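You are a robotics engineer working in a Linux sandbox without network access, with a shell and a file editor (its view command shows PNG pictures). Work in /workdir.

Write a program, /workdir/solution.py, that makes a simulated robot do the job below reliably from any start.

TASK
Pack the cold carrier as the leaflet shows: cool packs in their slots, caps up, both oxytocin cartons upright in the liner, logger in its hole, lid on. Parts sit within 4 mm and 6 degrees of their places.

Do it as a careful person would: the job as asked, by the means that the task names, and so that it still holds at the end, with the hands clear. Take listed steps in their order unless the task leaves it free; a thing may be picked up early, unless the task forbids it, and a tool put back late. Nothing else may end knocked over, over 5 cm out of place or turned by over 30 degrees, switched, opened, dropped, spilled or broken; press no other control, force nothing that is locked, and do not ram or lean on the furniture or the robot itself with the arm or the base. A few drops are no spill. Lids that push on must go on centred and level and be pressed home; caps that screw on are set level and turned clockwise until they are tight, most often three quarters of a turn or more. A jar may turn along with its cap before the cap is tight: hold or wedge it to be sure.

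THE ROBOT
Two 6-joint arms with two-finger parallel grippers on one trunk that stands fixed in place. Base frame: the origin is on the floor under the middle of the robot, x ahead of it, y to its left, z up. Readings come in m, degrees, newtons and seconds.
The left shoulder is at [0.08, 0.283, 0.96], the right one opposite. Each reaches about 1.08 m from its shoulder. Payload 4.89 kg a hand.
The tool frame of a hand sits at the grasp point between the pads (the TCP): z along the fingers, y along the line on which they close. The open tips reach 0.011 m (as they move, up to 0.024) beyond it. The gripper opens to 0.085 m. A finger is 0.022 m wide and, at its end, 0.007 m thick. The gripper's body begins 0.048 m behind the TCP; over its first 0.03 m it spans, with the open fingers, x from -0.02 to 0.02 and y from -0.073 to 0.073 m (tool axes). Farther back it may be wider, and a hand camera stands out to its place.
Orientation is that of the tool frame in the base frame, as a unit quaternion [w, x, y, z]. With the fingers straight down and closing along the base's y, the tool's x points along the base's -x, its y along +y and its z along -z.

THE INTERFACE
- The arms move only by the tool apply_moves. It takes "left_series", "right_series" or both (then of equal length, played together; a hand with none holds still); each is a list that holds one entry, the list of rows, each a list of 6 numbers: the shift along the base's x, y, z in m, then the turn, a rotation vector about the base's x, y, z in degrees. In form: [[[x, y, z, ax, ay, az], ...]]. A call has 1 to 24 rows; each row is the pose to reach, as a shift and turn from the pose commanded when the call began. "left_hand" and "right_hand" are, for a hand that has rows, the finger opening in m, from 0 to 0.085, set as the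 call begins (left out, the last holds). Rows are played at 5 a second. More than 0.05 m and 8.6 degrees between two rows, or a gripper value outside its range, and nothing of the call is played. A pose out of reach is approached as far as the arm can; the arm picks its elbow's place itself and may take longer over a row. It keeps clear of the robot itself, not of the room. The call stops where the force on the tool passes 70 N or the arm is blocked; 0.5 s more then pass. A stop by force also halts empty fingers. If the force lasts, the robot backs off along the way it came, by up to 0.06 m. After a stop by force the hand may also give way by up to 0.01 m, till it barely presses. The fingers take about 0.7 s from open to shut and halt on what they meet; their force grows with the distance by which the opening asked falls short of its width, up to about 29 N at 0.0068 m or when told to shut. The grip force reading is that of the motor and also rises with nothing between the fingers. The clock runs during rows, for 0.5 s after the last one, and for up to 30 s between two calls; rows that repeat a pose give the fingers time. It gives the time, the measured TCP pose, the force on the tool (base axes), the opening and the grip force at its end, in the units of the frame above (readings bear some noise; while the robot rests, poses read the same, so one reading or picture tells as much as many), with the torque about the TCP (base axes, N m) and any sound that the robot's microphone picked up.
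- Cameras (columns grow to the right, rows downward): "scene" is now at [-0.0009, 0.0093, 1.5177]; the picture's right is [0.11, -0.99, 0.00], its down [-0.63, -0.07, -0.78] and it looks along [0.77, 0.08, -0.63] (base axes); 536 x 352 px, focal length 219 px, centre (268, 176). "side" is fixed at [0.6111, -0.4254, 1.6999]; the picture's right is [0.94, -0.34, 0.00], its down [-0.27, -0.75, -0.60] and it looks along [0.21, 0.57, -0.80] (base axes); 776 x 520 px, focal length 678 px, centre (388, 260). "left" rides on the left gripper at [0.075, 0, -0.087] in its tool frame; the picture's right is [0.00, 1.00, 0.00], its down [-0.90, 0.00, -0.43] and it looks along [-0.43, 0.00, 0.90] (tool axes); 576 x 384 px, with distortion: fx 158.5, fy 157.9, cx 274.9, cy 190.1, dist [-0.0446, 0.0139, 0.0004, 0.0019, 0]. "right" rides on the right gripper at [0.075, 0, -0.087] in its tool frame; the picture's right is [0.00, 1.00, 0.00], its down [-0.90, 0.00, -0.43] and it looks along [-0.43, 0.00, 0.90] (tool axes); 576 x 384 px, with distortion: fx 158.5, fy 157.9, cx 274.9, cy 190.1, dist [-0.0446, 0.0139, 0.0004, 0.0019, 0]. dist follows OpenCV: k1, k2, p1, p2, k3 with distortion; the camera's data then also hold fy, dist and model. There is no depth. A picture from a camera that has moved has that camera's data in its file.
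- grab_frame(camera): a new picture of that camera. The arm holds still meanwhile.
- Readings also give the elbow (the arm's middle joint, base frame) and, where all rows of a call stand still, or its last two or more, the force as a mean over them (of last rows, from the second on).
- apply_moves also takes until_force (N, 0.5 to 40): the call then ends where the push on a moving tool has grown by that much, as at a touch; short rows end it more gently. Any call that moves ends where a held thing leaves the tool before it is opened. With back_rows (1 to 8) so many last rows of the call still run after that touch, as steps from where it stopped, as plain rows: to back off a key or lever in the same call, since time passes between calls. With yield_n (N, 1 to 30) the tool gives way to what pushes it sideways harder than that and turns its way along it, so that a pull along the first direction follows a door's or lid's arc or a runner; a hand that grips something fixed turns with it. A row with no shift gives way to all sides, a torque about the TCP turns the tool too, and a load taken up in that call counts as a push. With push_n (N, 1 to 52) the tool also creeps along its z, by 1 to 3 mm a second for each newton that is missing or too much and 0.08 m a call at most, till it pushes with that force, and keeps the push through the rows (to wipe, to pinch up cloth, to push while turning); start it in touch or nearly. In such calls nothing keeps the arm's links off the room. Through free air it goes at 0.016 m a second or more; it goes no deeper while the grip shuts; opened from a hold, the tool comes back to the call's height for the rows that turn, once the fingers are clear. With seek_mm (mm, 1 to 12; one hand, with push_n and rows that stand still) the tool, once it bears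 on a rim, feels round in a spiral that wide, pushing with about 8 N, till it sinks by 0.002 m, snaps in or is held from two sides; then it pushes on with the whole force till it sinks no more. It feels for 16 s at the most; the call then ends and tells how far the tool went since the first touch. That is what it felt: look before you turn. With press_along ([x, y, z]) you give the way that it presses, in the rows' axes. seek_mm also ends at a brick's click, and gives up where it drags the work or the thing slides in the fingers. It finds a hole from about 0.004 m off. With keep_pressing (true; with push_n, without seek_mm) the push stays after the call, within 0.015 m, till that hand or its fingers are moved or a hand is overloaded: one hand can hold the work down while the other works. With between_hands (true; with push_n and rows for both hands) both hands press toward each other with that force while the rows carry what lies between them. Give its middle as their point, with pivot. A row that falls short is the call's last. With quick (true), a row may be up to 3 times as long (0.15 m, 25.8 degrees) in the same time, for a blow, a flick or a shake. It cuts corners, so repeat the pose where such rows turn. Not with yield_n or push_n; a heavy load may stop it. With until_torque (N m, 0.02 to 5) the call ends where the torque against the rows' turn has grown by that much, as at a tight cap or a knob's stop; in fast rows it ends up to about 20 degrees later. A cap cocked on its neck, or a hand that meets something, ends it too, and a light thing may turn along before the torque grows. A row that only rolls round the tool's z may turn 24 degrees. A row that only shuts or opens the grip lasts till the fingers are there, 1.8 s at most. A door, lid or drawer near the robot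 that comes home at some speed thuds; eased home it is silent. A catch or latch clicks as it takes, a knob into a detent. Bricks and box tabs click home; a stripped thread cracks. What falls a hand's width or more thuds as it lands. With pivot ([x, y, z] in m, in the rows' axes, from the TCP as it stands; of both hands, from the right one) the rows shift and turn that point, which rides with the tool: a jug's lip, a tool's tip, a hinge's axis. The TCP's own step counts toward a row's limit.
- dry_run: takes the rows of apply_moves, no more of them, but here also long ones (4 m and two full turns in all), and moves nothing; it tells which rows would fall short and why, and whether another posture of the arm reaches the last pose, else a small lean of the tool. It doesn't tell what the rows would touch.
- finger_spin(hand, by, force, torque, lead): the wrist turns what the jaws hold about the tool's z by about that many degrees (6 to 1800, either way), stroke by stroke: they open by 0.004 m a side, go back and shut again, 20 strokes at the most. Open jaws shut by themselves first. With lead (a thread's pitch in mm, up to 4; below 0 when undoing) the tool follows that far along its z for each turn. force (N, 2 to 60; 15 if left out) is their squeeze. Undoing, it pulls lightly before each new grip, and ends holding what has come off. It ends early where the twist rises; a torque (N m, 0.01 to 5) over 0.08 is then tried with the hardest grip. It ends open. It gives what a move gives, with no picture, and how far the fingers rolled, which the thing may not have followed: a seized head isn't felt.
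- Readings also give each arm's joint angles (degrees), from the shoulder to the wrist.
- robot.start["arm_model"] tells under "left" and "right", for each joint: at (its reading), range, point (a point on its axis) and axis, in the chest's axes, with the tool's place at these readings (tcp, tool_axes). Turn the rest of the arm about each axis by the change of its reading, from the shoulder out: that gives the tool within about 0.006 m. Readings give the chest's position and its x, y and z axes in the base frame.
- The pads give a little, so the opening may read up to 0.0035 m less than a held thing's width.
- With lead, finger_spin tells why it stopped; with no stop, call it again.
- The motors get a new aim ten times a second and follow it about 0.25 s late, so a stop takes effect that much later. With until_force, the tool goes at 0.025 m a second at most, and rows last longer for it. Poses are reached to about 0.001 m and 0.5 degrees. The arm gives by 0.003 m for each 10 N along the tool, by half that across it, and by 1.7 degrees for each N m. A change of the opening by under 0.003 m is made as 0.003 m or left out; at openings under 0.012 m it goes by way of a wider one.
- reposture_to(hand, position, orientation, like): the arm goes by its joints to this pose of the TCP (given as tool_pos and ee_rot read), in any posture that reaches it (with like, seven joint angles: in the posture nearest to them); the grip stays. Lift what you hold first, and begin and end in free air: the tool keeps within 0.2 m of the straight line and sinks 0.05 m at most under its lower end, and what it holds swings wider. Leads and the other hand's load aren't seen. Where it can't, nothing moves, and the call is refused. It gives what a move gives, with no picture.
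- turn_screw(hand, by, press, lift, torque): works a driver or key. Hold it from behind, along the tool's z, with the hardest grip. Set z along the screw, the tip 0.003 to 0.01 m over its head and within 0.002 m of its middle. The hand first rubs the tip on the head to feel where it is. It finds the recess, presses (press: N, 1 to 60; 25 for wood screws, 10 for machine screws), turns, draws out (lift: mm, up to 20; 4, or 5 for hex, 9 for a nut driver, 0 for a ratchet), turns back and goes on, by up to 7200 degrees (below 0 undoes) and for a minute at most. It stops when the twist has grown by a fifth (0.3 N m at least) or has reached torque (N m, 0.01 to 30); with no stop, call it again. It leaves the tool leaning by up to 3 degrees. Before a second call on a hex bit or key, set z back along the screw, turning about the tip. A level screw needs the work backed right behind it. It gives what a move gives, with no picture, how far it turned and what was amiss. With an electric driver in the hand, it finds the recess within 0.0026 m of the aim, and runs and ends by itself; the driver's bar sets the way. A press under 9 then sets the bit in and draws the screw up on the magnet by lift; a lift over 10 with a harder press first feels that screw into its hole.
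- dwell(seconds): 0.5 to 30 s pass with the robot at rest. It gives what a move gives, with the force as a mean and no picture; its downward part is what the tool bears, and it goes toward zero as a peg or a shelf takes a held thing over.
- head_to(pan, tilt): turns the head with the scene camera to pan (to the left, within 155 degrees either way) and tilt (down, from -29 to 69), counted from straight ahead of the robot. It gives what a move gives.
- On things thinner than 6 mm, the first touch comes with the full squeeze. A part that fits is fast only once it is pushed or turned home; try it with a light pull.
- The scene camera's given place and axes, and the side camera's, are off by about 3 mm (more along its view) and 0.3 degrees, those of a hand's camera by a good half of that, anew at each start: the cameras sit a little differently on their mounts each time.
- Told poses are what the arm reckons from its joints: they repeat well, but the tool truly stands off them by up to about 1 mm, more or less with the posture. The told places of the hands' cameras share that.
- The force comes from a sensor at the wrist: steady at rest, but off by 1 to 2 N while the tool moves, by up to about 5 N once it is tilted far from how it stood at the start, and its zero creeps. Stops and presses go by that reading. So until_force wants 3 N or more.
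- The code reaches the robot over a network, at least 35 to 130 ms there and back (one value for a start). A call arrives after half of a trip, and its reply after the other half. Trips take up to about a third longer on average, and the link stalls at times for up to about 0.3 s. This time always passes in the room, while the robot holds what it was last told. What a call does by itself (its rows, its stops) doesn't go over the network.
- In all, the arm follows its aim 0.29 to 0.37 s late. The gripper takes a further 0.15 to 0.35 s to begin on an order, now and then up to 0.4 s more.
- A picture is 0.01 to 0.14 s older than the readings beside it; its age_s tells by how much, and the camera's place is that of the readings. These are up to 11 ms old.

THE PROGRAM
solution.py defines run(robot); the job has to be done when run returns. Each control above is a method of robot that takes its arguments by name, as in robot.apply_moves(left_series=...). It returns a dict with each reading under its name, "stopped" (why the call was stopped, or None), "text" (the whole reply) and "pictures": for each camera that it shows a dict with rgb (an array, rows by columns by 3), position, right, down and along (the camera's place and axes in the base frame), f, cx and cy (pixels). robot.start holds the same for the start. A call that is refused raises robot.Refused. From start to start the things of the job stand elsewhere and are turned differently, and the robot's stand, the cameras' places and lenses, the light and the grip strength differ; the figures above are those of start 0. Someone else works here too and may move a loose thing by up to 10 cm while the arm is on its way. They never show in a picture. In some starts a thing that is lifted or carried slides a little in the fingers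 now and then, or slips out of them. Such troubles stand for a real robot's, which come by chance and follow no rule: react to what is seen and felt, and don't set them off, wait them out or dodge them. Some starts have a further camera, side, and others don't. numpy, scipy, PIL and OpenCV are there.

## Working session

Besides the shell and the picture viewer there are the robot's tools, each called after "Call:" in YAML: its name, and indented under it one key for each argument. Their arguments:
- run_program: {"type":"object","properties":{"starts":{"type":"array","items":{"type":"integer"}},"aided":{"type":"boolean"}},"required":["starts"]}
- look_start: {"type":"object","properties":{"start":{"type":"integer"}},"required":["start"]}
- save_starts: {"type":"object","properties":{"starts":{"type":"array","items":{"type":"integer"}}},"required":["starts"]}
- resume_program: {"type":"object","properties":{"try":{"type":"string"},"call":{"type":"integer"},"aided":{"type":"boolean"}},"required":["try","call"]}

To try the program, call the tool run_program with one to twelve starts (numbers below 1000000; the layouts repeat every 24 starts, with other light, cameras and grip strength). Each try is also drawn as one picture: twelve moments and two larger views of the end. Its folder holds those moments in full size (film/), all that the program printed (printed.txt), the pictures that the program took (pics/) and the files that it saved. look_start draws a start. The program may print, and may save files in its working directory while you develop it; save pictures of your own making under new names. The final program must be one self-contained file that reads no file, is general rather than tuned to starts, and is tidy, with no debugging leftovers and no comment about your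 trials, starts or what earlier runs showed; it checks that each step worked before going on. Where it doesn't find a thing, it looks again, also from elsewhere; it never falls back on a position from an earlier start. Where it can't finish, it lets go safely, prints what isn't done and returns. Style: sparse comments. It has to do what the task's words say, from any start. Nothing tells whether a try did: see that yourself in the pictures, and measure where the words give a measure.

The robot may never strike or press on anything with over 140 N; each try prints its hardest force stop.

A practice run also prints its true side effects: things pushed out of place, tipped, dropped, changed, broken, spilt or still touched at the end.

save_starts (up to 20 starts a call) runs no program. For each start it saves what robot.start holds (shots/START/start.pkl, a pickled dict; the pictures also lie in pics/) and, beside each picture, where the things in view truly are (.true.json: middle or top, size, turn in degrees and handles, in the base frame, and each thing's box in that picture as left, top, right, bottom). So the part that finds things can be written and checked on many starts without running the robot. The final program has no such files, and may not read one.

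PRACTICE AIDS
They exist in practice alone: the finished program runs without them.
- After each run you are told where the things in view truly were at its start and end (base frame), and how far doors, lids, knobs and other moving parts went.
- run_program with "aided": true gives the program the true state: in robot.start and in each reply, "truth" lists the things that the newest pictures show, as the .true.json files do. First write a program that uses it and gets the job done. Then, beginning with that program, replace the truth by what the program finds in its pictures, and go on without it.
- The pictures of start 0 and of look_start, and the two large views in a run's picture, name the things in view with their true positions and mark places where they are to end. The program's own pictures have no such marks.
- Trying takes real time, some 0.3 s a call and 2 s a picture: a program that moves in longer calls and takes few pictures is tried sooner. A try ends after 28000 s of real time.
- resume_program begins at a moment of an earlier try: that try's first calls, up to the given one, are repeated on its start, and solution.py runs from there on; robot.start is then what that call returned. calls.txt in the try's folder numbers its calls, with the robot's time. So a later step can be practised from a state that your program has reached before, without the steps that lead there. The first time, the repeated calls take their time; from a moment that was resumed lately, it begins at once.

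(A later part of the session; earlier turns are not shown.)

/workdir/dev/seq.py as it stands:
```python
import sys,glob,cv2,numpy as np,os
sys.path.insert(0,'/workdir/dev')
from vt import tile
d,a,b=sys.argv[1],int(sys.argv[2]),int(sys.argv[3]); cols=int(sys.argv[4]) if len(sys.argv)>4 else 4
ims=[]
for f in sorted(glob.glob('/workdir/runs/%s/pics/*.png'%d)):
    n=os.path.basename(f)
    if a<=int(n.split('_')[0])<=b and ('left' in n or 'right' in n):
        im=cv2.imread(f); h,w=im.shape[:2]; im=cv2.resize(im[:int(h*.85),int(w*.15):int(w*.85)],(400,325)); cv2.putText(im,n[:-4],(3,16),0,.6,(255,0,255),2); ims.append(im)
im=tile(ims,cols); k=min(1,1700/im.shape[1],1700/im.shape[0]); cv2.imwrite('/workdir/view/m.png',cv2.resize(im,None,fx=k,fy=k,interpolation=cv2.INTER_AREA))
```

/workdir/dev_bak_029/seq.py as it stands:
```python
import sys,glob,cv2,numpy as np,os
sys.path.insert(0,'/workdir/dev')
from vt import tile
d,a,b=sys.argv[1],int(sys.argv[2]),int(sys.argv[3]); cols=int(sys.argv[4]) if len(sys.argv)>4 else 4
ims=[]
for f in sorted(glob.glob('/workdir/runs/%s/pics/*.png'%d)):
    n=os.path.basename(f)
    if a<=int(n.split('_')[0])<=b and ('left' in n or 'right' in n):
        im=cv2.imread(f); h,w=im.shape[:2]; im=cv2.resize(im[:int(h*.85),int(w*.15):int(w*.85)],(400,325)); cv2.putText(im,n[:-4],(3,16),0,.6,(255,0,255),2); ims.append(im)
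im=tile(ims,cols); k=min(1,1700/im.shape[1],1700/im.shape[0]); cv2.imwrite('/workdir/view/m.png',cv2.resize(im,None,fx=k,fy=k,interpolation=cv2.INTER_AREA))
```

View /workdir/runs/030_start97/film.png

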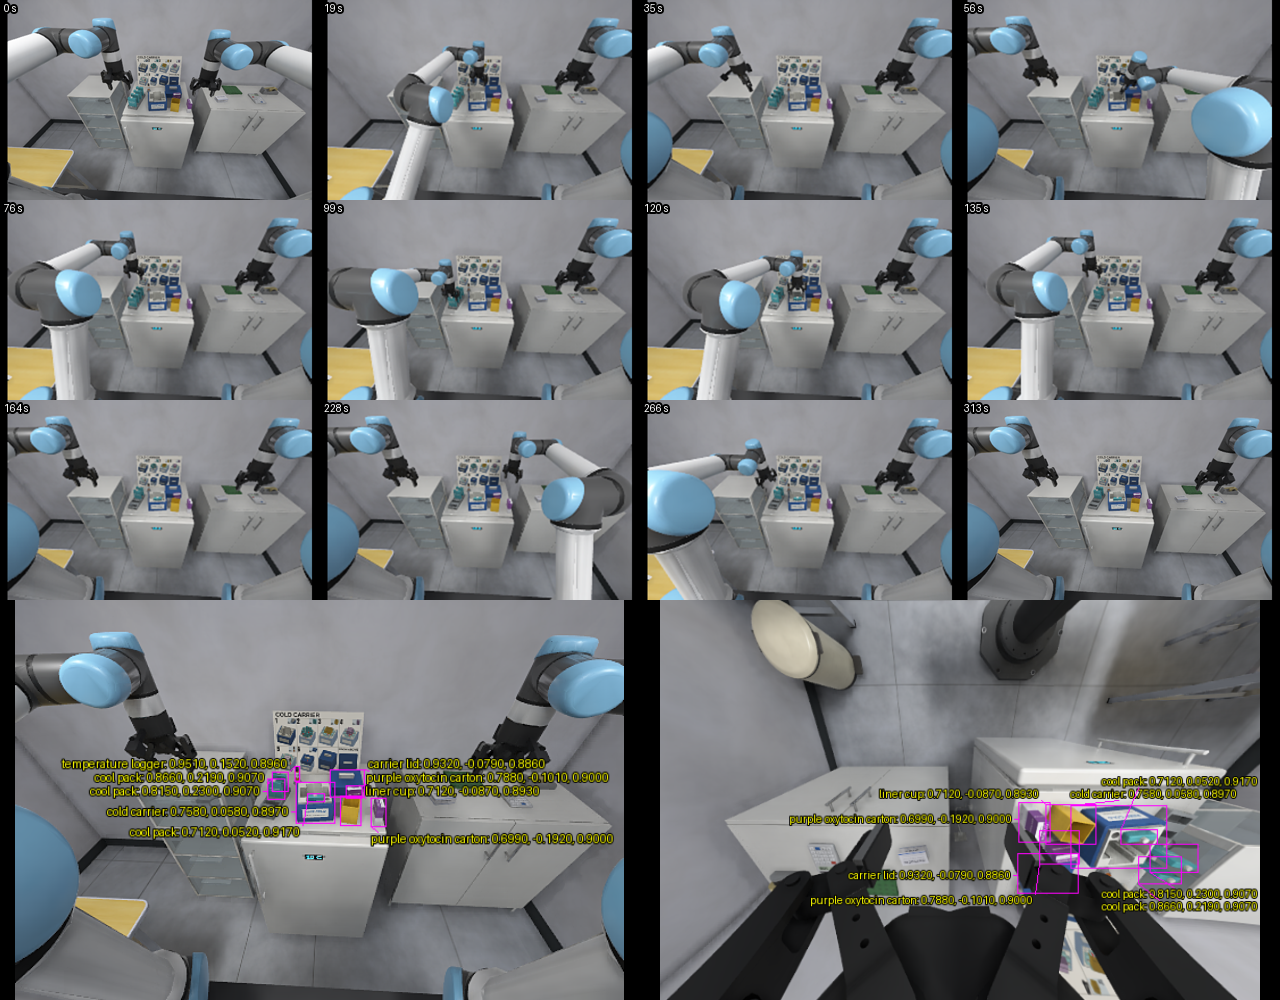

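```bash
cd /workdir && python dev/seq.py 030_start97 66 90 4; for n in 068 072; do cat runs/030_start97/pics/${n}_left.json | head -c 600; echo; done
```

```text
{"position": [0.6889, 0.2563, 1.0873], "right": [0.2117, 0.9773, 0.0068], "down": [0.8806, -0.1937, 0.4324], "along": [0.424, -0.0856, -0.9017], "f": 158.5, "cx": 274.9, "cy": 190.1, "fy": 157.9, "dist": [-0.0446, 0.0139, 0.0004, 0.0019, 0], "model": "radial", "age_s": 0.034}
{"position": [0.6902, 0.2567, 1.0338], "right": [0.2137, 0.9769, 0.0028], "down": [0.8824, -0.1942, 0.4285], "along": [0.4192, -0.0891, -0.9036], "f": 158.5, "cx": 274.9, "cy": 190.1, "fy": 157.9, "dist": [-0.0446, 0.0139, 0.0004, 0.0019, 0], "model": "radial", "age_s": 0.025}
```

View /workdir/view/m.png

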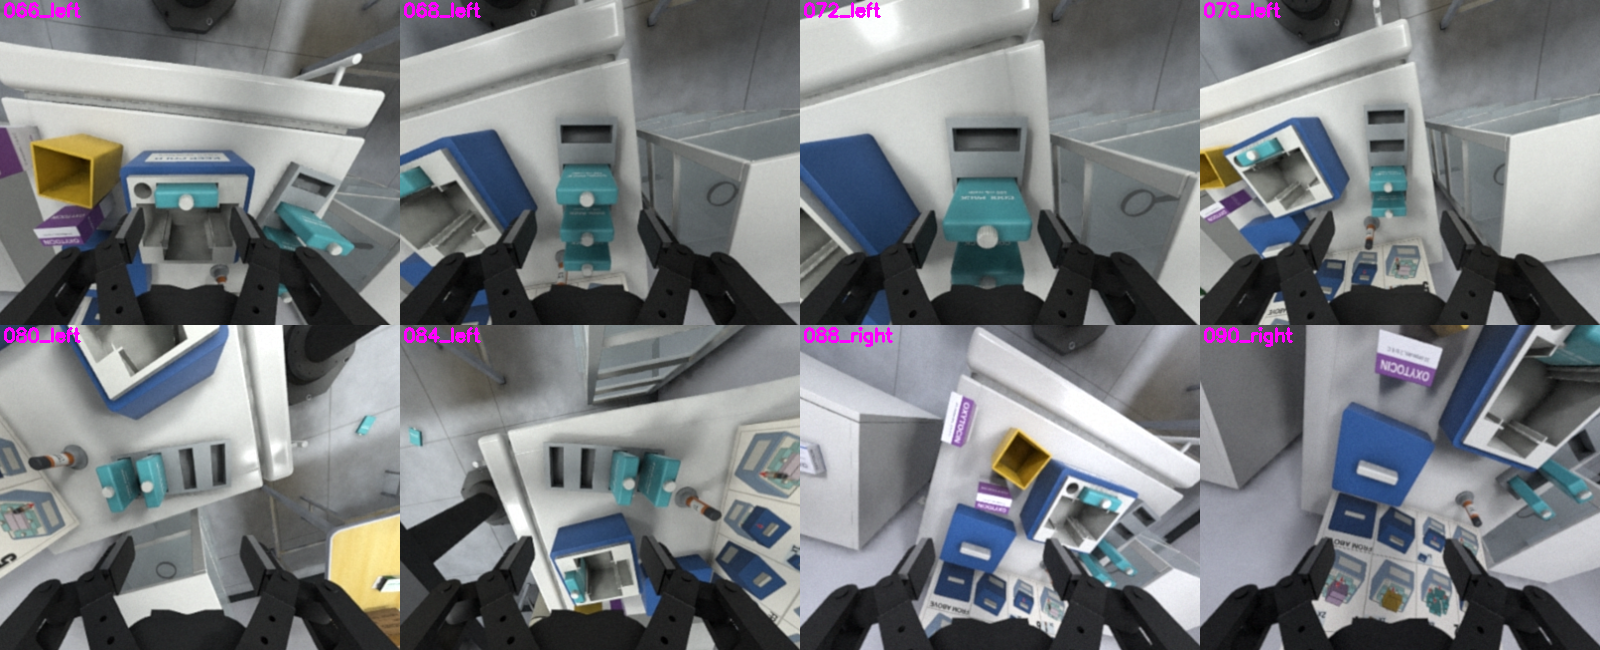

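```bash
cd /workdir && cat dev/p5_scene.py; cat dev/trace.py
```

```text
# ---------------------------------------------------------------- the scene

STAND_FLOOR = 4 * MM
KNOWN, SEATED = spread(2, 2, 2, 2, 2, 2), spread(1, 1, 1, 0.7, 0.7, 1.5)
UPRIGHT = [np.eye(4)]
TOPPLED = [turn(X, 90), turn(X, -90), turn(Y, 90), turn(Y, -90), turn(X, 180)]
LEANING = [turn(axis, a) for axis in (X, Y) for a in (-60, -30, 30, 60, 120, -120)]


def clash(model, pose, boxes):
    """Whether the model in this pose would stand deep in one of the boxes."""
    return boxes.distance(place(pose, np.vstack([model.shell, model.middle]))).min() < -7 * MM


class Thing:
    def __init__(self, model, pose):
        self.model, self.pose = model, pose
        self.seat, self.stand, self.lost, self.tried = None, None, False, []

    @property
    def middle(self):
        return place(self.pose, self.model.middle)

    @property
    def upright(self):
        return angle(self.pose[:3, 2], Z) < 10

    @property
    def solids(self):
        return [] if self.lost else moved(self.pose, self.model.solids)

    def grips(self):
        """The model's grips; those like the ones tried more than once cost more."""
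        def repeats(grip):
            return sum(np.abs((grip.tool - tool) * (1, 1, 1, 25)).max() < 0.25 for tool in self.tried)

        return [g._replace(cost=g.cost + 3 * max(repeats(g) - 1, 0)) for g in grips(self.model)]

    def near(self, pose, millimetres, degrees):
        turned = gap(self.pose, pose)[1] if self.model.symmetry else angle(self.pose[:3, 2], pose[:3, 2])
        return turned < degrees and np.linalg.norm(place(pose, self.model.middle) - self.middle) < millimetres * MM


class Scene:
    """What is known of the things on the bench. Packed things ride with the carrier."""

    def __init__(self, bench):
        self.bench, self.things, self.walls, self.other_hand, self.ground = bench, [], [], [], None

    @property
    def carrier(self):
        return self.things[0]

    def all(self, model):
        return [t for t in self.things if t.model is model]

    def loose(self, model):
        return sorted((t for t in self.all(model) if t.seat is None), key=lambda t: t.middle[0])

    def put(self, thing, pose):
        thing.pose, thing.lost = pose, False
        if thing.model.stand and thing.upright and abs(pose[2, 3] - self.bench - STAND_FLOOR) < 2.5 * MM:
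            thing.stand = moved(pose, [thing.model.stand])[0]
        for packed in self.things:
            if packed.seat is not None:
                packed.pose = self.carrier.pose @ packed.seat

    def blocks(self, *without):
        stands = [t.stand for t in self.things if t.stand]
        return [b for t in self.things if t not in without for b in t.solids] + stands + self.other_hand

    def cover(self, model, *without, more=()):
        alike = [b for t in self.things if t not in without and t.model.colour == model.colour for b in t.solids]
        return Others(self.blocks(*without) + list(more), alike)

    def obstacles(self, *without):
        return Boxes(self.blocks(*without) + self.walls)

    def ceiling(self, *without):
        tops = [place(t.pose, t.model.shell)[:, 2].max() for t in self.things if t not in without and not t.lost]
        return max(tops + [self.bench + 0.11]) + 15 * MM

    def bound(self):
        """Take the bench as level under all things, and what lies behind the last of them as a wall."""
        points = np.vstack([place(t.pose, t.model.shell) for t in self.things])
        points = points[:, :2] if self.ground is None else np.vstack([points[:, :2], self.ground[:, 0]])
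        self.ground = cv2.convexHull(points.astype(np.float32))
        near, far = points[:, 0].min() - 0.1, points[:, 0].max() + 0.04
        self.walls = [(shift(near + 0.5, 0, self.bench - 0.2), np.array([0.5, 1, 0.2])),
                      (shift(far, 0, self.bench) @ turn(Y, 12) @ shift(0.1), np.array([0.1, 1, 0.32]))]

    def fit(self, model, guess, views, without=(), reaches=(5, 3, 2), doubt=np.inf):
        """Fit a thing as resting flat on the bench or in its stand if it nearly does, else as free."""
        middle, stand, sigma = place(guess, model.middle), [], FREE
        axis = guess[:3, np.abs(guess[2, :3]).argmax()]
        flat = twist(np.r_[0, 0, 0, np.cross(axis * np.sign(axis[2]), Z)]) @ frame(guess[:3, :3])
        flat = frame(pos=middle) @ flat @ shift(*-model.middle)
        low = place(flat, model.shell)[:, 2].min() - self.bench
        if abs(axis[2]) > np.cos(np.radians(2.5)) and abs(low - 2 * MM) < 5 * MM:
            guess, sigma = raised(flat, -low), RESTING
            if model.stand and flat[2, 2] > 0.9 and low > 2 * MM:
                guess = raised(guess, STAND_FLOOR)
                stand = moved(guess, [model.stand])
        others = self.cover(model, *without, more=stand)
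        return Fit(model, guess, views, others, np.minimum(sigma, doubt), frame(pos=middle), reaches)

    def best_twin(self, model, pose, views, without, was=None):
        """Of the turns with the same outline, the one whose marks are seen, or else that nearest to how it was."""
        fits = [self.fit(model, pose @ turn(Z, a), views, without, (3, 2)) for a in model.twins]
        return max(fits, key=lambda f: f.evidence + (0 if was is None else 6 * f.pose[:3, 0] @ was[:3, 0]))

    def search(self, model, views, middle, span, postures=UPRIGHT, lifts=(0,), without=(), count=5, was=None):
        """Fits of the model within span of middle, the best first."""
        pitch, level = np.clip(model.size.min() / 5, 5 * MM, 12 * MM), len(lifts) == 1
        line = np.arange(-span, span + pitch / 2, pitch)
        grid = np.stack(np.meshgrid(line, line, [0]), -1).reshape(-1, 3) + [middle[0], middle[1], self.bench]
        others = self.cover(model, *without)
        solid = Boxes([b for t in self.things if t not in without and (level or t.model not in (CARRIER, LINER))
                       for b in t.solids])
        known = [b for t in self.all(model) if t not in without for b in t.solids]
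        fresh = [view.without(known) for view in views]
        jitter = spread(4, 4, 0, 0, 0, 5) if level else spread(4, 4, 4, *[10 * (len(postures) > 1)] * 2, 6)
        guesses = []
        for posture in postures:
            about, erect = posture @ shift(z=-model.key_height), posture[2, 2] == 1
            height = -place(about, model.shell)[:, 2].min() + STAND_FLOOR * bool(model.stand and erect)
            centres = likely_places(model, np.vstack([grid + (height + lift) * Z for lift in lifts]), fresh)
            centres = centres[solid.distance(centres) > 2 * MM]
            yaws = np.arange(0, 90 if model is CARRIER else model.symmetry or 1, 10) if erect else range(0, 360, 20)
            poses = np.array([turn(Z, yaw) @ about for yaw in yaws])[None].repeat(len(centres), 0)
            poses[:, :, :3, 3] += centres[:, None]
            guesses += peaks(model, poses.reshape(-1, 4, 4), fresh, others, count, jitter)
        if len(guesses) > 2 * count:
            guesses = distinct(model, np.array(guesses), merit(model, guesses, fresh, others), 2 * count)
        rough = [self.fit(model, guess, views, without, (5, 4, 3)) for guess in guesses]
        fits = [self.best_twin(model, fit.pose, views, without, was) for fit in rough]
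        return sorted((f for f in fits if not clash(model, f.pose, solid)), key=lambda f: -f.rank)

    def collect(self, model, count, views):
        """Add the things of this kind that the views show, up to count in all."""
        if len(self.all(model)) < count:
            for fit in self.search(model, views, self.carrier.middle, 0.4, count=2 * count + 3):
                taken = Boxes([b for t in self.things for b in t.solids])
                if fit.good and not clash(model, fit.pose, taken) and len(self.all(model)) < count:
                    self.things.append(Thing(model, fit.pose))
                    self.put(self.things[-1], fit.pose)
        return len(self.all(model)) == count

    def gone(self, thing, view):
        """Whether the view shows that the thing isn't in its known place."""
        fit = self.fit(thing.model, thing.pose, [view], [thing], doubt=KNOWN)
        return fit.refuted or fit.good and not thing.near(fit.pose, 6, 6)

    def in_sight(self, thing, view):
        distance = np.linalg.norm(thing.middle - view.eye)
        whole = thing.model.area / 4 * view.focal.prod() / distance ** 2
        area = agreement(thing.model, [thing.pose], [view], self.cover(thing.model, thing))[1, 0]
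        return distance < 0.4 and area > max(whole / 2, 100)

    def measure(self, thing, views, correct=True):
        """Whether these views show the thing in its known place, which they may then correct."""
        fit = self.fit(thing.model, thing.pose, views, [thing], doubt=KNOWN)
        there = fit.good and thing.near(fit.pose, 6, 6)
        if there and correct and fit.doubt < (0.5 if thing is self.carrier else 1.2) * MM:
            self.put(thing, fit.pose)
        return there

    def upended(self, thing, views):
        """Turn the pose end for end if the views show the thing's telltale at the other end."""
        if thing.model not in TELLTALES or thing.upright and thing.model is not LINER:
            return False
        (telltale, pivot), others = TELLTALES[thing.model], self.cover(thing.model, thing)
        turned = thing.pose @ shift(z=2 * pivot) @ turn(X, 180)
        wrong = sum(telltale(turned, view, others) - telltale(thing.pose, view, others) for view in views) > 0.7
        if wrong:
            thing.pose = turned
        return wrong

    def bears(self, thing, pose):
        """Whether something would hold the thing up in this pose."""
        return self.obstacles(thing).room(place(raised(pose, -6 * MM), thing.model.shell)) < 0

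    def regain(self, thing, views, anyhow):
        """Seek a thing that isn't where it was: standing, or else lying or caught on others."""
        tries = [(UPRIGHT, (0,), 0.15)]
        if anyhow:
            tries = [(UPRIGHT + TOPPLED, (0,), 0.35), (UPRIGHT + TOPPLED + LEANING, np.arange(0, 0.125, 0.008), 0.2)]
        riders = [t for t in self.things if t is thing or thing is self.carrier and t.seat is not None]
        fits = []
        for postures, lifts, span in tries:
            found = self.search(thing.model, views, thing.middle, span, postures, lifts, riders, was=thing.pose)
            fits += [f for f in found if f.good and (len(lifts) == 1 or f.score > 0.5 and self.bears(thing, f.pose))]
            fits.sort(key=lambda f: -f.rank * (1 + 0.1 * f.pose[2, 2]))
            if fits and fits[0].score > 0.7:
                break
        if fits:
            self.put(thing, fits[0].pose)
        return bool(fits)

    def free(self, model, seats):
        packed = [t.seat for t in self.all(model) if t.seat is not None]
        return [s for s in seats if all(gap(s, p)[0] > 0.01 for p in packed)]

    def aims(self, model, seats):
        """Where in the carrier to aim for these seats, in every turn that suits the model, with costs."""
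        packed = [t.seat for t in self.all(CARTON) if t.seat is not None]
        if model is CARTON and packed:
            side, (x, y) = np.sign(seats[0][1, 3]), self.all(LINER)[0].seat[:2, 3]
            seats = [shift(x, (y + packed[0][1, 3] + side * 44.5 * MM) / 2, seats[0][2, 3])]
        turns = range(0, 360, min(model.symmetry, 180) or 30)
        return [(s @ turn(Z, a), 3 * (model.symmetry == 360 and a > 0)) for s in seats for a in turns]

    def find_seated(self, thing, seats, views):
        """Look for the thing in these seats, home or caught on the way down."""
        model, others, best = thing.model, self.cover(thing.model, thing), (0, None)
        for seat, a, z in itertools.product(seats, model.twins, np.arange(0, 0.05, 4 * MM)):
            pose = raised(self.carrier.pose @ seat @ turn(Z, a), z)
            if agreement(model, [pose], views, others)[0, 0] > 0.5 and tint(model, pose, views) > 3:
                fit = Fit(model, pose, views, others, SEATED, raised(pose, 0.05))
                weight = fit.good * fit.evidence * fit.score * (1 if z else 1.2) - fit.surprise / 3
                best = max(best, (weight, fit.pose), key=lambda b: b[0])
        if best[0]:
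            self.put(thing, best[1])
        return best[0] > 0

    def seat_under(self, thing, seats):
        """The seat in which the thing stands, and how far it stands over its floor."""
        for seat, a in itertools.product(seats, range(0, 360, min(thing.model.symmetry, 180) or 360)):
            home = self.carrier.pose @ seat @ turn(Z, a)
            proud = thing.pose[2, 3] - home[2, 3]
            if thing.near(raised(home, proud), 3.8, 5.5):
                return seat, proud
        return None, np.inf

    def rests(self, thing, shun=None):
        """Poses for the thing on free parts of the bench, away from shun, with costs."""
        model, blocks = thing.model, Boxes(self.blocks(thing) + (shun.solids if shun else []))
        corner, far = self.ground.min(0)[0], self.ground.max(0)[0]
        grid = np.array([(x, y, self.bench + 0.01) for x in np.arange(corner[0], far[0], 0.01)
                         for y in np.arange(corner[1], far[1], 0.01)])
        inside = np.array([cv2.pointPolygonTest(self.ground, tuple(p[:2]), True) for p in grid])
        space = np.minimum(blocks.distance(grid), inside + 0.025) * (inside > 0.015)
        spots = []
        for i in np.argsort(-space)[:400]:
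            if space[i] > 0.015 and len(spots) < 5 and all(np.linalg.norm(grid[i] - p) > 0.04 for p in spots):
                spots.append(grid[i])
        postures = [turn(Z, heading(thing.pose[:3, 0]) + a) for a in range(0, 360, 30)]
        postures += [turn(Z, a) @ lying for a in range(0, 360, 90) for lying in TOPPLED[:4] if not thing.upright]
        goals = []
        for spot, posture in itertools.product(spots, postures):
            pose = frame(pos=spot) @ posture @ shift(*-model.middle)
            pose = raised(pose, self.bench - place(pose, model.shell)[:, 2].min())
            room = blocks.room(place(pose, model.shell), 0.03)
            if room > 5 * MM:
                goals.append((pose, (0.03 - room) * 100 + 12 * (1 - pose[2, 2]) + 2 * pose[0, 2]))
        return goals


# ---------------------------------------------------------------- choosing a grip

Grip = namedtuple("Grip", "tool width cost")
Plan = namedtuple("Plan", "cost hand grip opening goal index")


@functools.cache
def grips(model):
    """Ways to hold a model: the tool's pose in its frame, the width held and what speaks against it."""
    along, across = np.meshgrid(np.arange(0.5, 37), np.arange(-10.5, 11))
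    found = []
    for yaws, width, breadth, low, high in model.holds:
        for side in (0, 90, 180, 270):
            half, top = (breadth, (high - low) / 2) if side % 180 == 0 else ((high - low) / 2, breadth)
            offsets = (0, 0.35, -0.35, 0.6, -0.6, 0.8, -0.8) if half > 10 else (0,)
            for tilt, bite, offset in itertools.product(range(-50, 51, 5), (6, 10, 14, 17, 20), offsets):
                sin, cos = np.sin(np.radians(tilt)), np.cos(np.radians(tilt))
                u, z = offset * half + bite / 2 * sin / cos, top - bite
                on = (abs(u - along * sin + across * cos) < half) & (abs(z + along * cos + across * sin) < top)
                depth = on.sum() / min(22, 2 * half, 2 * top)
                if depth < 9:
                    continue
                held = shift(u * MM, 0, z * MM) @ turn(Y, -tilt) @ DOWN @ shift(z=-tip_reach(width * MM))
                cost = 0.2 * (20 - min(depth, 20)) + 1.5 * abs(offset) * min(half / 30, 1) + 0.7 * (breadth > width)
                for yaw in yaws:
                    tool = shift(z=(low + high) / 2 * MM) @ turn(Z, yaw) @ turn(Y, side) @ held
                    eye = place(tool, CAMERA)
                    flank = (np.abs(eye[:2]) - model.size[:2] / 2).max() / max(eye[2], 0.05)
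                    found.append(Grip(tool, width * MM, cost + 8 * np.clip(0.2 - flank, 0, 0.25)))
    return sorted(found, key=lambda g: g.cost)


def release_height(tool, width, obstacles):
    """How far over this pose the fingers are free to open."""
    return obstacles.rise(place(tool, hand_points(width, min(width + SLACK, OPENEST))), 1.5 * MM)


def plan(scene, hands, thing, goals, most_drop, choices):
    """The best hand, grip and goal for moving the thing; goals are (pose, cost)."""
    obstacles, itself = scene.obstacles(thing), Boxes(thing.solids)
    ceiling, best, falls = scene.ceiling(thing), Plan(np.inf, *[None] * 5), {}

    def strain(hand, pose, grip):
        tool = pose @ grip.tool
        if tool[2, 2] > -np.cos(np.radians(58)) or hand.strain(tool) == np.inf:
            return np.inf
        lift = ceiling - place(pose, thing.model.shell)[:, 2].min()
        return max(hand.strain(tool, obstacles), hand.strain(raised(tool, max(lift, 0))))

    def fall(pose, grip):
        key = grip.width, (np.round(pose @ grip.tool, 4) + 0.0).tobytes()
        if key not in falls:
            drop = release_height(pose @ grip.tool, grip.width, obstacles) / MM
            falls[key] = 0.12 * drop + 0.2 * max(drop - 25, 0) if drop <= most_drop / MM else np.inf
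        return falls[key]

    def entry(grip):
        tool, ways = thing.pose @ grip.tool, [(np.inf, None)]
        for play in (9, 6, 4):
            opening = min(grip.width + 2 * play * MM, OPENEST)
            room = obstacles.room(place(tool, hand_points(opening, grip.width))) / MM
            if room > 1.5 and itself.room(place(tool, hand_points(opening))) > 3 * MM:
                ways.append((0.6 * max(7 - room, 0) + 0.3 * (9 - play), opening))
            if room > 7:
                break
        return min(ways, key=lambda w: w[0])

    for grip in choices:
        costs = [(grip.cost + strain(hand, thing.pose, grip), hand) for hand in hands if grip.cost < best.cost]
        if not any(cost < best.cost for cost, _ in costs):
            continue
        tight, opening = entry(grip)
        for (cost, hand), (index, (goal, extra)) in itertools.product(costs, enumerate(goals)):
            cost += tight + extra
            cost += strain(hand, goal, grip) if cost < best.cost else 0
            if cost < best.cost and cost + fall(goal, grip) < best.cost:
                best = Plan(cost + fall(goal, grip), hand, grip, opening, goal, index)
    return best if best.hand else None


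# ================= development tracing =================
import sys, pickle, time, traceback
np.set_printoptions(precision=1, suppress=True, linewidth=200)
_NAMES = {'cold carrier': CARRIER, 'cool pack': PACK, 'liner cup': LINER, 'purple oxytocin carton': CARTON, 'temperature logger': LOGGER, 'carrier lid': LID}
_S = dict(truth=[], t=0, job=None, looks=[], call=0, last={})
_out = open('trace.txt', 'w')
def _p(*a): print('%5.0f #%d' % (_S['t'], _S['call']), *a, file=_out, flush=True)
def _true(model, pose):
    c = place(pose, model.middle)
    ts = [t for t in _S['truth'] if _NAMES.get(t['name']) is model]
    if not ts: return ''
    t = min(ts, key=lambda t: np.linalg.norm(np.array(t['centre']) - c))
    sym = model.symmetry or 1
    return 'err %s yaw %.1f tilt %.1f/%s' % ((c - t['centre']) * 1e3, (heading(pose[:3, 0]) - t['yaw'] + sym / 2) % sym - sym / 2, angle(pose[:3, 2], Z), t['tilt'])
def _f(f): return 'fill %.2f sup %.2f n %d%s' % (f.fill, f.support, f.edges, '' if f.good else ' BAD')
class _Robot:
    def __init__(s, r): s.r = r; s.start = r.start; s.Refused = r.Refused
    def __getattr__(s, name):
        def call(**k):
            r = getattr(s.r, name)(**k); _S['call'] += 1
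            if r.get('truth'):
                _S['truth'] = r['truth']
                for t in r['truth']:
                    if 'pack' not in t['name'] and 'carton' not in t['name']:
                        o = _S['last'].get(t['name'])
                        if o is not None and np.linalg.norm(np.array(o) - t['centre']) > 0.003 and not any(h.held and _NAMES.get(t['name']) is h.held.model for h in _S['job'].hands): _S.get('rel', -9) + 3 < _S['call'] and _p('   TRUE MOVE', t['name'], o, t['centre'], t['tilt'])
                        _S['last'][t['name']] = t['centre']
            _S['t'] = r.get('t', _S['t'])
            if name == 'grab_frame': _S['pic'] = r['pictures'][k['camera']]
            if name == 'apply_moves':
                h = 'left' if 'left_series' in k else 'right'
                heard = r['text'][r['text'].find('heard'):][:40].split('\n')[0] if 'heard' in r['text'] else ''
                if r['stopped'] or heard: _p('   STOP', h, (r['stopped'] or '')[:150], 'F', r[h + '_wrist_force'], 'w', r[h + '_grip_width'], 'z', r[h + '_tool_pos'][2], heard)
            return r
        return call
_fits = []
_Fi = Fit.__init__
def _fi(s, *a, **k): _Fi(s, *a, **k); _fits.append(s)
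Fit.__init__ = _fi
def _wrap(cls, name, post):
    f = getattr(cls, name)
    def g(*a, **k):
        _fits.clear(); t0 = time.time()
        r = f(*a, **k)
        post(r, time.time() - t0, *a); return r
    setattr(cls, name, g)
def _look(r, dt, h):
    sc = _S['job'].scene
    _S['looks'].append(dict(call=_S['call'], pic=_S['pic'], hand=h.name, tool=h.pose, width=h.width, told=r.told, mount=h.mount, truth=_S['truth'], bench=sc.bench, held=sc.things.index(h.held) if h.held else None, grip=h.grip,
                            things=[(t.model.name, t.pose, t.seat, t.stand, t.lost) for t in sc.things]))
_wrap(Hand, 'look', _look)
_wrap(Hand, 'calibrate', lambda r, dt, h, *a: _p('calib', h.name, h.mount[:3, 3] * 1e3, np.round(np.degrees(rotvec(h.mount)), 2).tolist(), None if r is None else ('%.4f' % r[2, 3], _true(CARRIER, r))))
_wrap(Scene, 'collect', lambda r, dt, sc, m, *a: _p('collect', m.name, r, '%.1fs' % dt, [_true(m, t.pose) for t in sc.all(m)], ['%.2f/%.2f' % (f.fill, f.support) for f in sorted(_fits, key=lambda f: -f.score)[:a[0] + 3]]))
def _meas(r, dt, sc, t, v, *a):
    if t is sc.carrier and r and _fits[-1].doubt > 0.0005 and any(h.held for h in _S['job'].hands) and _S.get('verbose'): _p('  carrier not corrected, doubt %.2f' % (_fits[-1].doubt * 1e3))
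    f = _fits[-1]; d = np.linalg.norm(t.middle - v[0].eye)
    if not r or f.score < 0.65 or d < 0.2 and _S.get('verbose'): _p('  measure', t.model.name, 'd %.2f' % d, _f(f), _true(t.model, f.pose))
_wrap(Scene, 'measure', _meas)
_wrap(Scene, 'regain', lambda r, dt, sc, t, *a: _p('  regain', t.model.name, r, '%.1fs' % dt, np.round(t.middle, 3).tolist(), _true(t.model, t.pose), ['%.2f/%.2f' % (f.fill, f.support) for f in sorted(_fits, key=lambda f: -f.score)[:4]]))
_wrap(Job, 'fetch', lambda r, dt, j, t, *a: _p('fetched', t.model.name, r and (r.hand.name, '%.0fs' % dt, 'cost %.1f w %.1f/%.0f tilt %.0f' % (r.cost, r.hand.width * 1e3, r.opening * 1e3, np.degrees(np.arcsin(-r.grip.tool[2, 0]))), r.grip.tool[:3, 3] * 1e3)))
_mh = Job.measure_held
def _held(j, h, v):
    g = h.grip; t0 = h.taken; _fits.clear()
    if DROPS >= 200 and abs(h.held.pose[2, 2]) < 0.5 and h.held.model is not LINER and ('sw', id(h.held)) not in _inj['seen']:
        _inj['seen'].add(('sw', id(h.held))); t = h.held; h.held = None; _p('NOTE INJECT swing')
        h.line(raised(h.pose, 0.02)); h.open_to(h.held_width - 0.0008); h.play([h.pose] * 4); h.open_to(h.held_width - SQUEEZE); h.held = t; h.play([h.pose]); v = h.look()
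    try: _mh(j, h, v)
    except Trouble:
        _p('  held NOTE swung %.0f' % gap(g, h.grip)[1], _f(_fits[0]), _true(h.held.model, h.held.pose)); raise
    d = inv(h.pose) @ max(_fits[1:], key=lambda f: f.fill * f.evidence).pose
    if _S.get('verbose') or not close(h.grip, g, 1.5, 1) or _fits[-1].score < 0.6:
        _p('  held', 'NOTE slid' if h.taken is not t0 else '', _f(_fits[0]), 'sur %.0f ev %.0f/%.0f' % (_fits[0].surprise, _fits[0].evidence, max(f.evidence for f in _fits[1:])), 'loose', (d - g)[:3, 3] * 1e3, np.degrees(rotvec(d @ inv(g))), 'took', (h.grip - g)[:3, 3] * 1e3, len(_fits), _true(h.held.model, h.held.pose))
Job.measure_held = _held
_wrap(Scene, 'find_seated', lambda r, dt, sc, t, s, v: _p('seated', t.model.name, r, '%.1fs' % dt, (inv(sc.carrier.pose) @ t.pose)[:3, 3] * 1e3, _fits and _f(max(_fits, key=lambda f: f.evidence * f.score)), _true(t.model, t.pose)))
_wrap(Job, 'set_down', lambda r, dt, j, h, p: _p('NOTE set down', np.round(p[:3, 3], 3).tolist(), 'tilt %.0f' % angle(p[:3, 2], Z)))
_rec = Job.recover
def _recover(j):
    e = sys.exc_info()[1]
    if e: _p('TROUBLE', e)
    _rec(j)
Job.recover = _recover
_rel = Job.release
def _release(j, h):
    _S['rel'] = _S['call']; _p('release', h.held.model.name, (inv(j.scene.carrier.pose) @ h.pose @ h.grip)[:3, 3] * 1e3); _rel(j, h)
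Job.release = _release
_wrap(Job, 'press', lambda r, dt, *a: _p('pressed'))
_wrap(Job, 'seek', lambda r, dt, j, t, *a: _p('sought', t.model.name))
_Ji = Job.__init__
def _ji(s, r): _Ji(s, r); _S['job'] = s
Job.__init__ = _ji
_run = run
def run(robot):
    _S['verbose'] = VERBOSE
    try: _run(_Robot(robot))
    except Exception: _p(traceback.format_exc()); print(traceback.format_exc()[-600:])
    _p('end')
    pickle.dump(_S['looks'], open('looks.pkl', 'wb'))

# ---- injected drops
_inj = dict(rng=None, seen=set())
_play = Hand.play
def _play2(h, poses, width=None, **o):
    if 0 < DROPS < 100 and h.held and not o and _S.get('carry') and len(poses) > 1 and (id(h.held) not in _inj['seen']):
        _inj['seen'].add(id(h.held))
        if _inj['rng'] is None: _inj['rng'] = np.random.default_rng(int(abs(h.pose[:3, 3]).sum() * 1e4) + DROPS)
        r = _inj['rng']
        if r.random() < {PACK: 0.25, LINER: 0.6, CARTON: 0.45, LOGGER: 0.6, LID: 0.6}[h.held.model]:
            k = int(r.integers(0, len(poses) - 1))
            _p('NOTE INJECT drop', h.held.model.name, k, len(poses))
            if k: _play(h, poses[:k])
            return _play(h, poses[k:k + 3], h.held_width + 0.012)
    return _play(h, poses, width, **o)
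Hand.play = _play2
_app = Job.approach
def _approach(j, h, s):
    _S['carry'] = True
    if DROPS >= 100 and id(h.held) not in _inj['seen']:
        _inj['seen'].add(id(h.held))
        if _inj['rng'] is None: _inj['rng'] = np.random.default_rng(int(abs(h.pose[:3, 3]).sum() * 1e4) + DROPS)
        r = _inj['rng']; sc = j.scene; t = h.held
        if r.random() < {PACK: 0.2, LINER: 0.15, CARTON: 0.7, LOGGER: 0.5, LID: 0.0}[t.model]:
            blocks = Boxes(sc.blocks(t)); best = []
            for _ in range(1500):
                xy = r.uniform((0.68, -0.2), (0.9, 0.2)); tilt = {PACK: 28, CARTON: 30, LINER: 50, LOGGER: 30}[t.model]
                p = shift(*xy, 0.9) @ turn(Z, r.uniform(0, 360)) @ turn(X, tilt) @ shift(*-t.model.middle)
                p = raised(p, sc.bench + 0.004 - place(p, t.model.shell)[:, 2].min()); tool = p @ inv(h.grip)
                land = at_height(p, sc.bench) ; land = frame(pos=land[:3, 3]) @ turn(Z, heading(p[:3, 0])) @ shift(0, -0.01, 0.03) @ turn(X, 90)
                pts = place(land, t.model.shell)
                if h.strain(tool, sc.obstacles(t)) < 9 and h.strain(raised(tool, 0.12)) < 9 and pts[:, 0].min() > 0.64 and pts[:, 1].min() > -0.2:
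                    best.append((min(blocks.room(np.vstack([pts, place(p, t.model.shell)]), 0.015), sc.obstacles(t).room(place(tool, hand_points(h.width + 0.012)), 0.015)), len(best), tool))
            if best and max(best)[0] > 0.002:
                _p('NOTE INJECT topple', t.model.name, max(best)[0])
                tool = max(best)[2]; j.make_way(h); h.travel(tool, sc.ceiling(t)); h.line(tool)
                h.held = None; h.open_to(h.held_width + 0.018); h.play([h.pose] * 4); t.lost = True
                raise Trouble('injected')
    try: return _app(j, h, s)
    finally: _S['carry'] = False
Job.approach = _approach
```

```bash
cd /workdir && cat > solution.py <<'EOF'
import numpy as np
def show(tag, r):
    print(tag, 't', r['t'], 'pos', r['left_tool_pos'], 'w', r['left_grip_width'], 'g', r['left_grasp_force'], 'F', r['left_wrist_force'], 'stop', r.get('stopped'))
    i = r['text'].find('heard')
    if i > 0: print('   ', r['text'][i:i+160].split('\n')[0])
    for t in r.get('truth') or []:
        if t['name'] == 'cool pack' and abs(t['centre'][0]-0.815) > 0.01 and abs(t['centre'][0]-0.866) > 0.01 and t['centre'][1] > 0.1:
            print('    ', t['centre'], t['yaw'], t['tilt'])
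def run(robot):
    show('start', robot.start)
    for k in range(5):
        r = robot.grab_frame(camera='left'); show('frame', {**robot.start, **r})
        break
    r = robot.dwell(seconds=0.5); show('dwell', r)
    for k in range(3):
        r = robot.grab_frame(camera='side'); show('frame', {**robot.start, **r})
EOF
```

```text
(no output)
```

Call:
resume_program:
  try: "030_start97"
  call: 58
  aided: true

```text
start 97: the program ran to its end; ended at 134 s after 5 calls; force stops 0; side effects: cc pack2 on the floor; picture: runs/031_start97/film.png
truly, at the start (base frame, m): cold carrier middle [0.758, 0.058, 0.897], turned -84.0 degrees; cool pack middle [0.713, 0.252, 0.907], turned -102.0 degrees; cool pack middle [0.764, 0.241, 0.907], turned -102.0 degrees; cool pack middle [0.815, 0.23, 0.907], turned -102.0 degrees; cool pack middle [0.866, 0.219, 0.907], turned -102.0 degrees; liner cup middle [0.712, -0.087, 0.893], turned -100.0 degrees; purple oxytocin carton middle [0.699, -0.192, 0.9], turned 3.0 degrees; purple oxytocin carton middle [0.788, -0.101, 0.9], turned -79.0 degrees; temperature logger middle [0.951, 0.152, 0.896], turned -72.0 degrees; carrier lid middle [0.932, -0.079, 0.886], turned -88.0 degrees; cool pack stand middle [0.789, 0.236, 0.862], turned -102.0 degrees
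truly, at the end (base frame, m): cold carrier middle [0.758, 0.058, 0.897], turned -84.0 degrees; cool pack middle [0.712, 0.052, 0.917], turned -83.0 degrees; cool pack middle [-0.361, 0.5, 0.017], turned -27.0 degrees; cool pack middle [0.815, 0.23, 0.907], turned -102.0 degrees; cool pack middle [0.866, 0.219, 0.907], turned -102.0 degrees; liner cup middle [0.712, -0.087, 0.893], turned -100.0 degrees; purple oxytocin carton middle [0.699, -0.192, 0.9], turned 3.0 degrees; purple oxytocin carton middle [0.788, -0.101, 0.9], turned -79.0 degrees; temperature logger middle [0.951, 0.152, 0.896], turned -72.0 degrees; carrier lid middle [0.932, -0.079, 0.886], turned -88.0 degrees; cool pack stand middle [0.789, 0.236, 0.862], turned -102.0 degrees; logger stand middle [0.951, 0.152, 0.861], turned -72.0 degrees; leaflet middle [1.086, 0.061, 0.997], turned -90.0 degrees
start t 131.9 pos [0.7641, 0.2408, 1.046] w 0.0552 g 0.0 F [-0.3, 0.2, 0.0] stop stopped in row 6 (left hand): the held thing left the tool; the commanded pose is now the measured one
     [0.779, 0.321, 0.889] 78.0 117
frame t 131.9 pos [0.7641, 0.2408, 1.046] w 0.0552 g 0.0 F [-0.3, 0.2, 0.0] stop None
     [0.784, 0.386, 0.834] 87.0 136
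dwell t 133.2 pos [0.7641, 0.2408, 1.0458] w 0.0552 g 0.1 F [0.0, 0.0, 0.1] stop None
    heard: thud, thud, thud, thud
     [-0.471, 0.548, 0.092] -90.0 93
frame t 131.9 pos [0.7641, 0.2408, 1.046] w 0.0552 g 0.0 F [-0.3, 0.2, 0.0] stop None
     [-0.451, 0.523, 0.069] 0.0 71
frame t 131.9 pos [0.7641, 0.2408, 1.046] w 0.0552 g 0.0 F [-0.3, 0.2, 0.0] stop None
     [-0.389, 0.517, 0.049] 6.0 82
frame t 131.9 pos [0.7641, 0.2408, 1.046] w 0.0552 g 0.0 F [-0.3, 0.2, 0.0] stop None
     [-0.368, 0.506, 0.016] -21.0 93
```

```bash
cd /workdir && cp final_029.py solution.py && cmp solution.py runs/030_start103/solution.py && python dev/judge.py <<'EOF'
92: C 748 68 897 -74;P 702 56 917 -74;P 736 112 917 -164;P 793 81 917 -75;P 760 23 917 -165;L 747 68 907 -164;K 734 63 918 -74;K 762 73 918 -74;G 714 8 926 0;D 748 67 972 -74
93: C 758 51 897 -87;P 711 49 917 -88;P 756 98 917 -177;P 761 4 917 -177;P 805 54 917 -87;L 758 51 907 -87;K 743 50 918 -86;K 772 50 918 -87;G 711 1 926 0;D 758 51 972 -87
94: C 747 70 897 -102;P 702 81 917 -102;P 738 24 917 168;P 758 116 917 167;P 793 61 917 -102;L 747 71 907 78;K 732 74 918 -103;K 762 69 918 -102;G 689 33 926 0;D 747 70 972 -102
95: C 805 88 897 -92;P 758 90 917 -93;P 807 134 917 179;P 852 87 917 -91;P 804 41 917 179;L 805 89 907 178;K 790 88 918 -92;K 819 88 918 -92;G 755 41 926 0;D 805 87 972 -92
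96: C 738 85 897 -84;P 785 90 917 -84;P 692 80 917 -84;P 742 38 917 -174;P 734 132 917 -174;L 738 84 907 96;K 723 83 918 -84;K 753 86 918 -82;G 695 32 926 0;D 738 84 972 -84
98: C 748 95 897 -74;P 794 107 917 -73;P 703 83 917 -74;P 762 49 917 -165;P 736 140 917 -164;L 748 95 907 16;K 733 91 918 -74;K 762 98 918 -74;G 714 36 926 0;D 748 94 972 -74
99: C 760 54 897 -98;P 714 60 917 -98;P 754 6 917 172;P 806 49 917 -98;P 767 100 917 -8;L 761 54 907 -98;K 745 56 918 -98;K 776 53 918 -97;G 705 12 926 0;D 761 54 972 -98
100: C 740 50 897 -87;P 693 47 917 -88;P 743 3 917 -178;P 738 97 917 -178;P 787 52 917 -87;L 740 50 907 -87;K 725 48 918 -86;K 754 49 918 -87;G 694 -1 926 0;D 740 49 972 -87
101: C 740 62 897 -82;P 787 69 917 -82;P 693 56 917 -83;P 746 15 917 -173;P 732 108 917 -173;L 739 62 907 98;K 725 60 918 -82;K 753 64 918 -82;G 698 8 926 0;D 740 62 972 -82
102: C 752 92 897 -82;P 798 99 917 -81;P 706 86 917 -82;P 760 46 917 -172;P 745 138 917 -172;L 752 93 907 -82;K 738 90 918 -82;K 767 94 918 -80;G 711 38 926 0;D 753 92 972 -82
103: C 755 52 897 -82;P 708 45 917 -82;P 749 98 917 -172;P 802 59 917 -82;P 762 5 917 -172;L 754 51 907 -82;K 739 50 918 -81;K 768 54 918 -82;G 713 -3 926 0;D 755 52 972 -82
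EOF
```

```text
92 parts 9 worst 1.5 mm 1 deg OK
93 parts 9 worst 2.0 mm 1 deg OK
94 parts 9 worst 2.1 mm 1 deg OK
95 parts 9 worst 1.1 mm 1 deg OK
96 parts 9 worst 1.0 mm 2 deg OK
98 parts 9 worst 1.3 mm 1 deg OK
99 parts 9 worst 1.6 mm 1 deg OK
100 parts 9 worst 2.0 mm 1 deg OK
101 parts 9 worst 1.9 mm 1 deg OK
102 parts 9 worst 1.6 mm 2 deg OK
103 parts 9 worst 1.9 mm 1 deg OK
```

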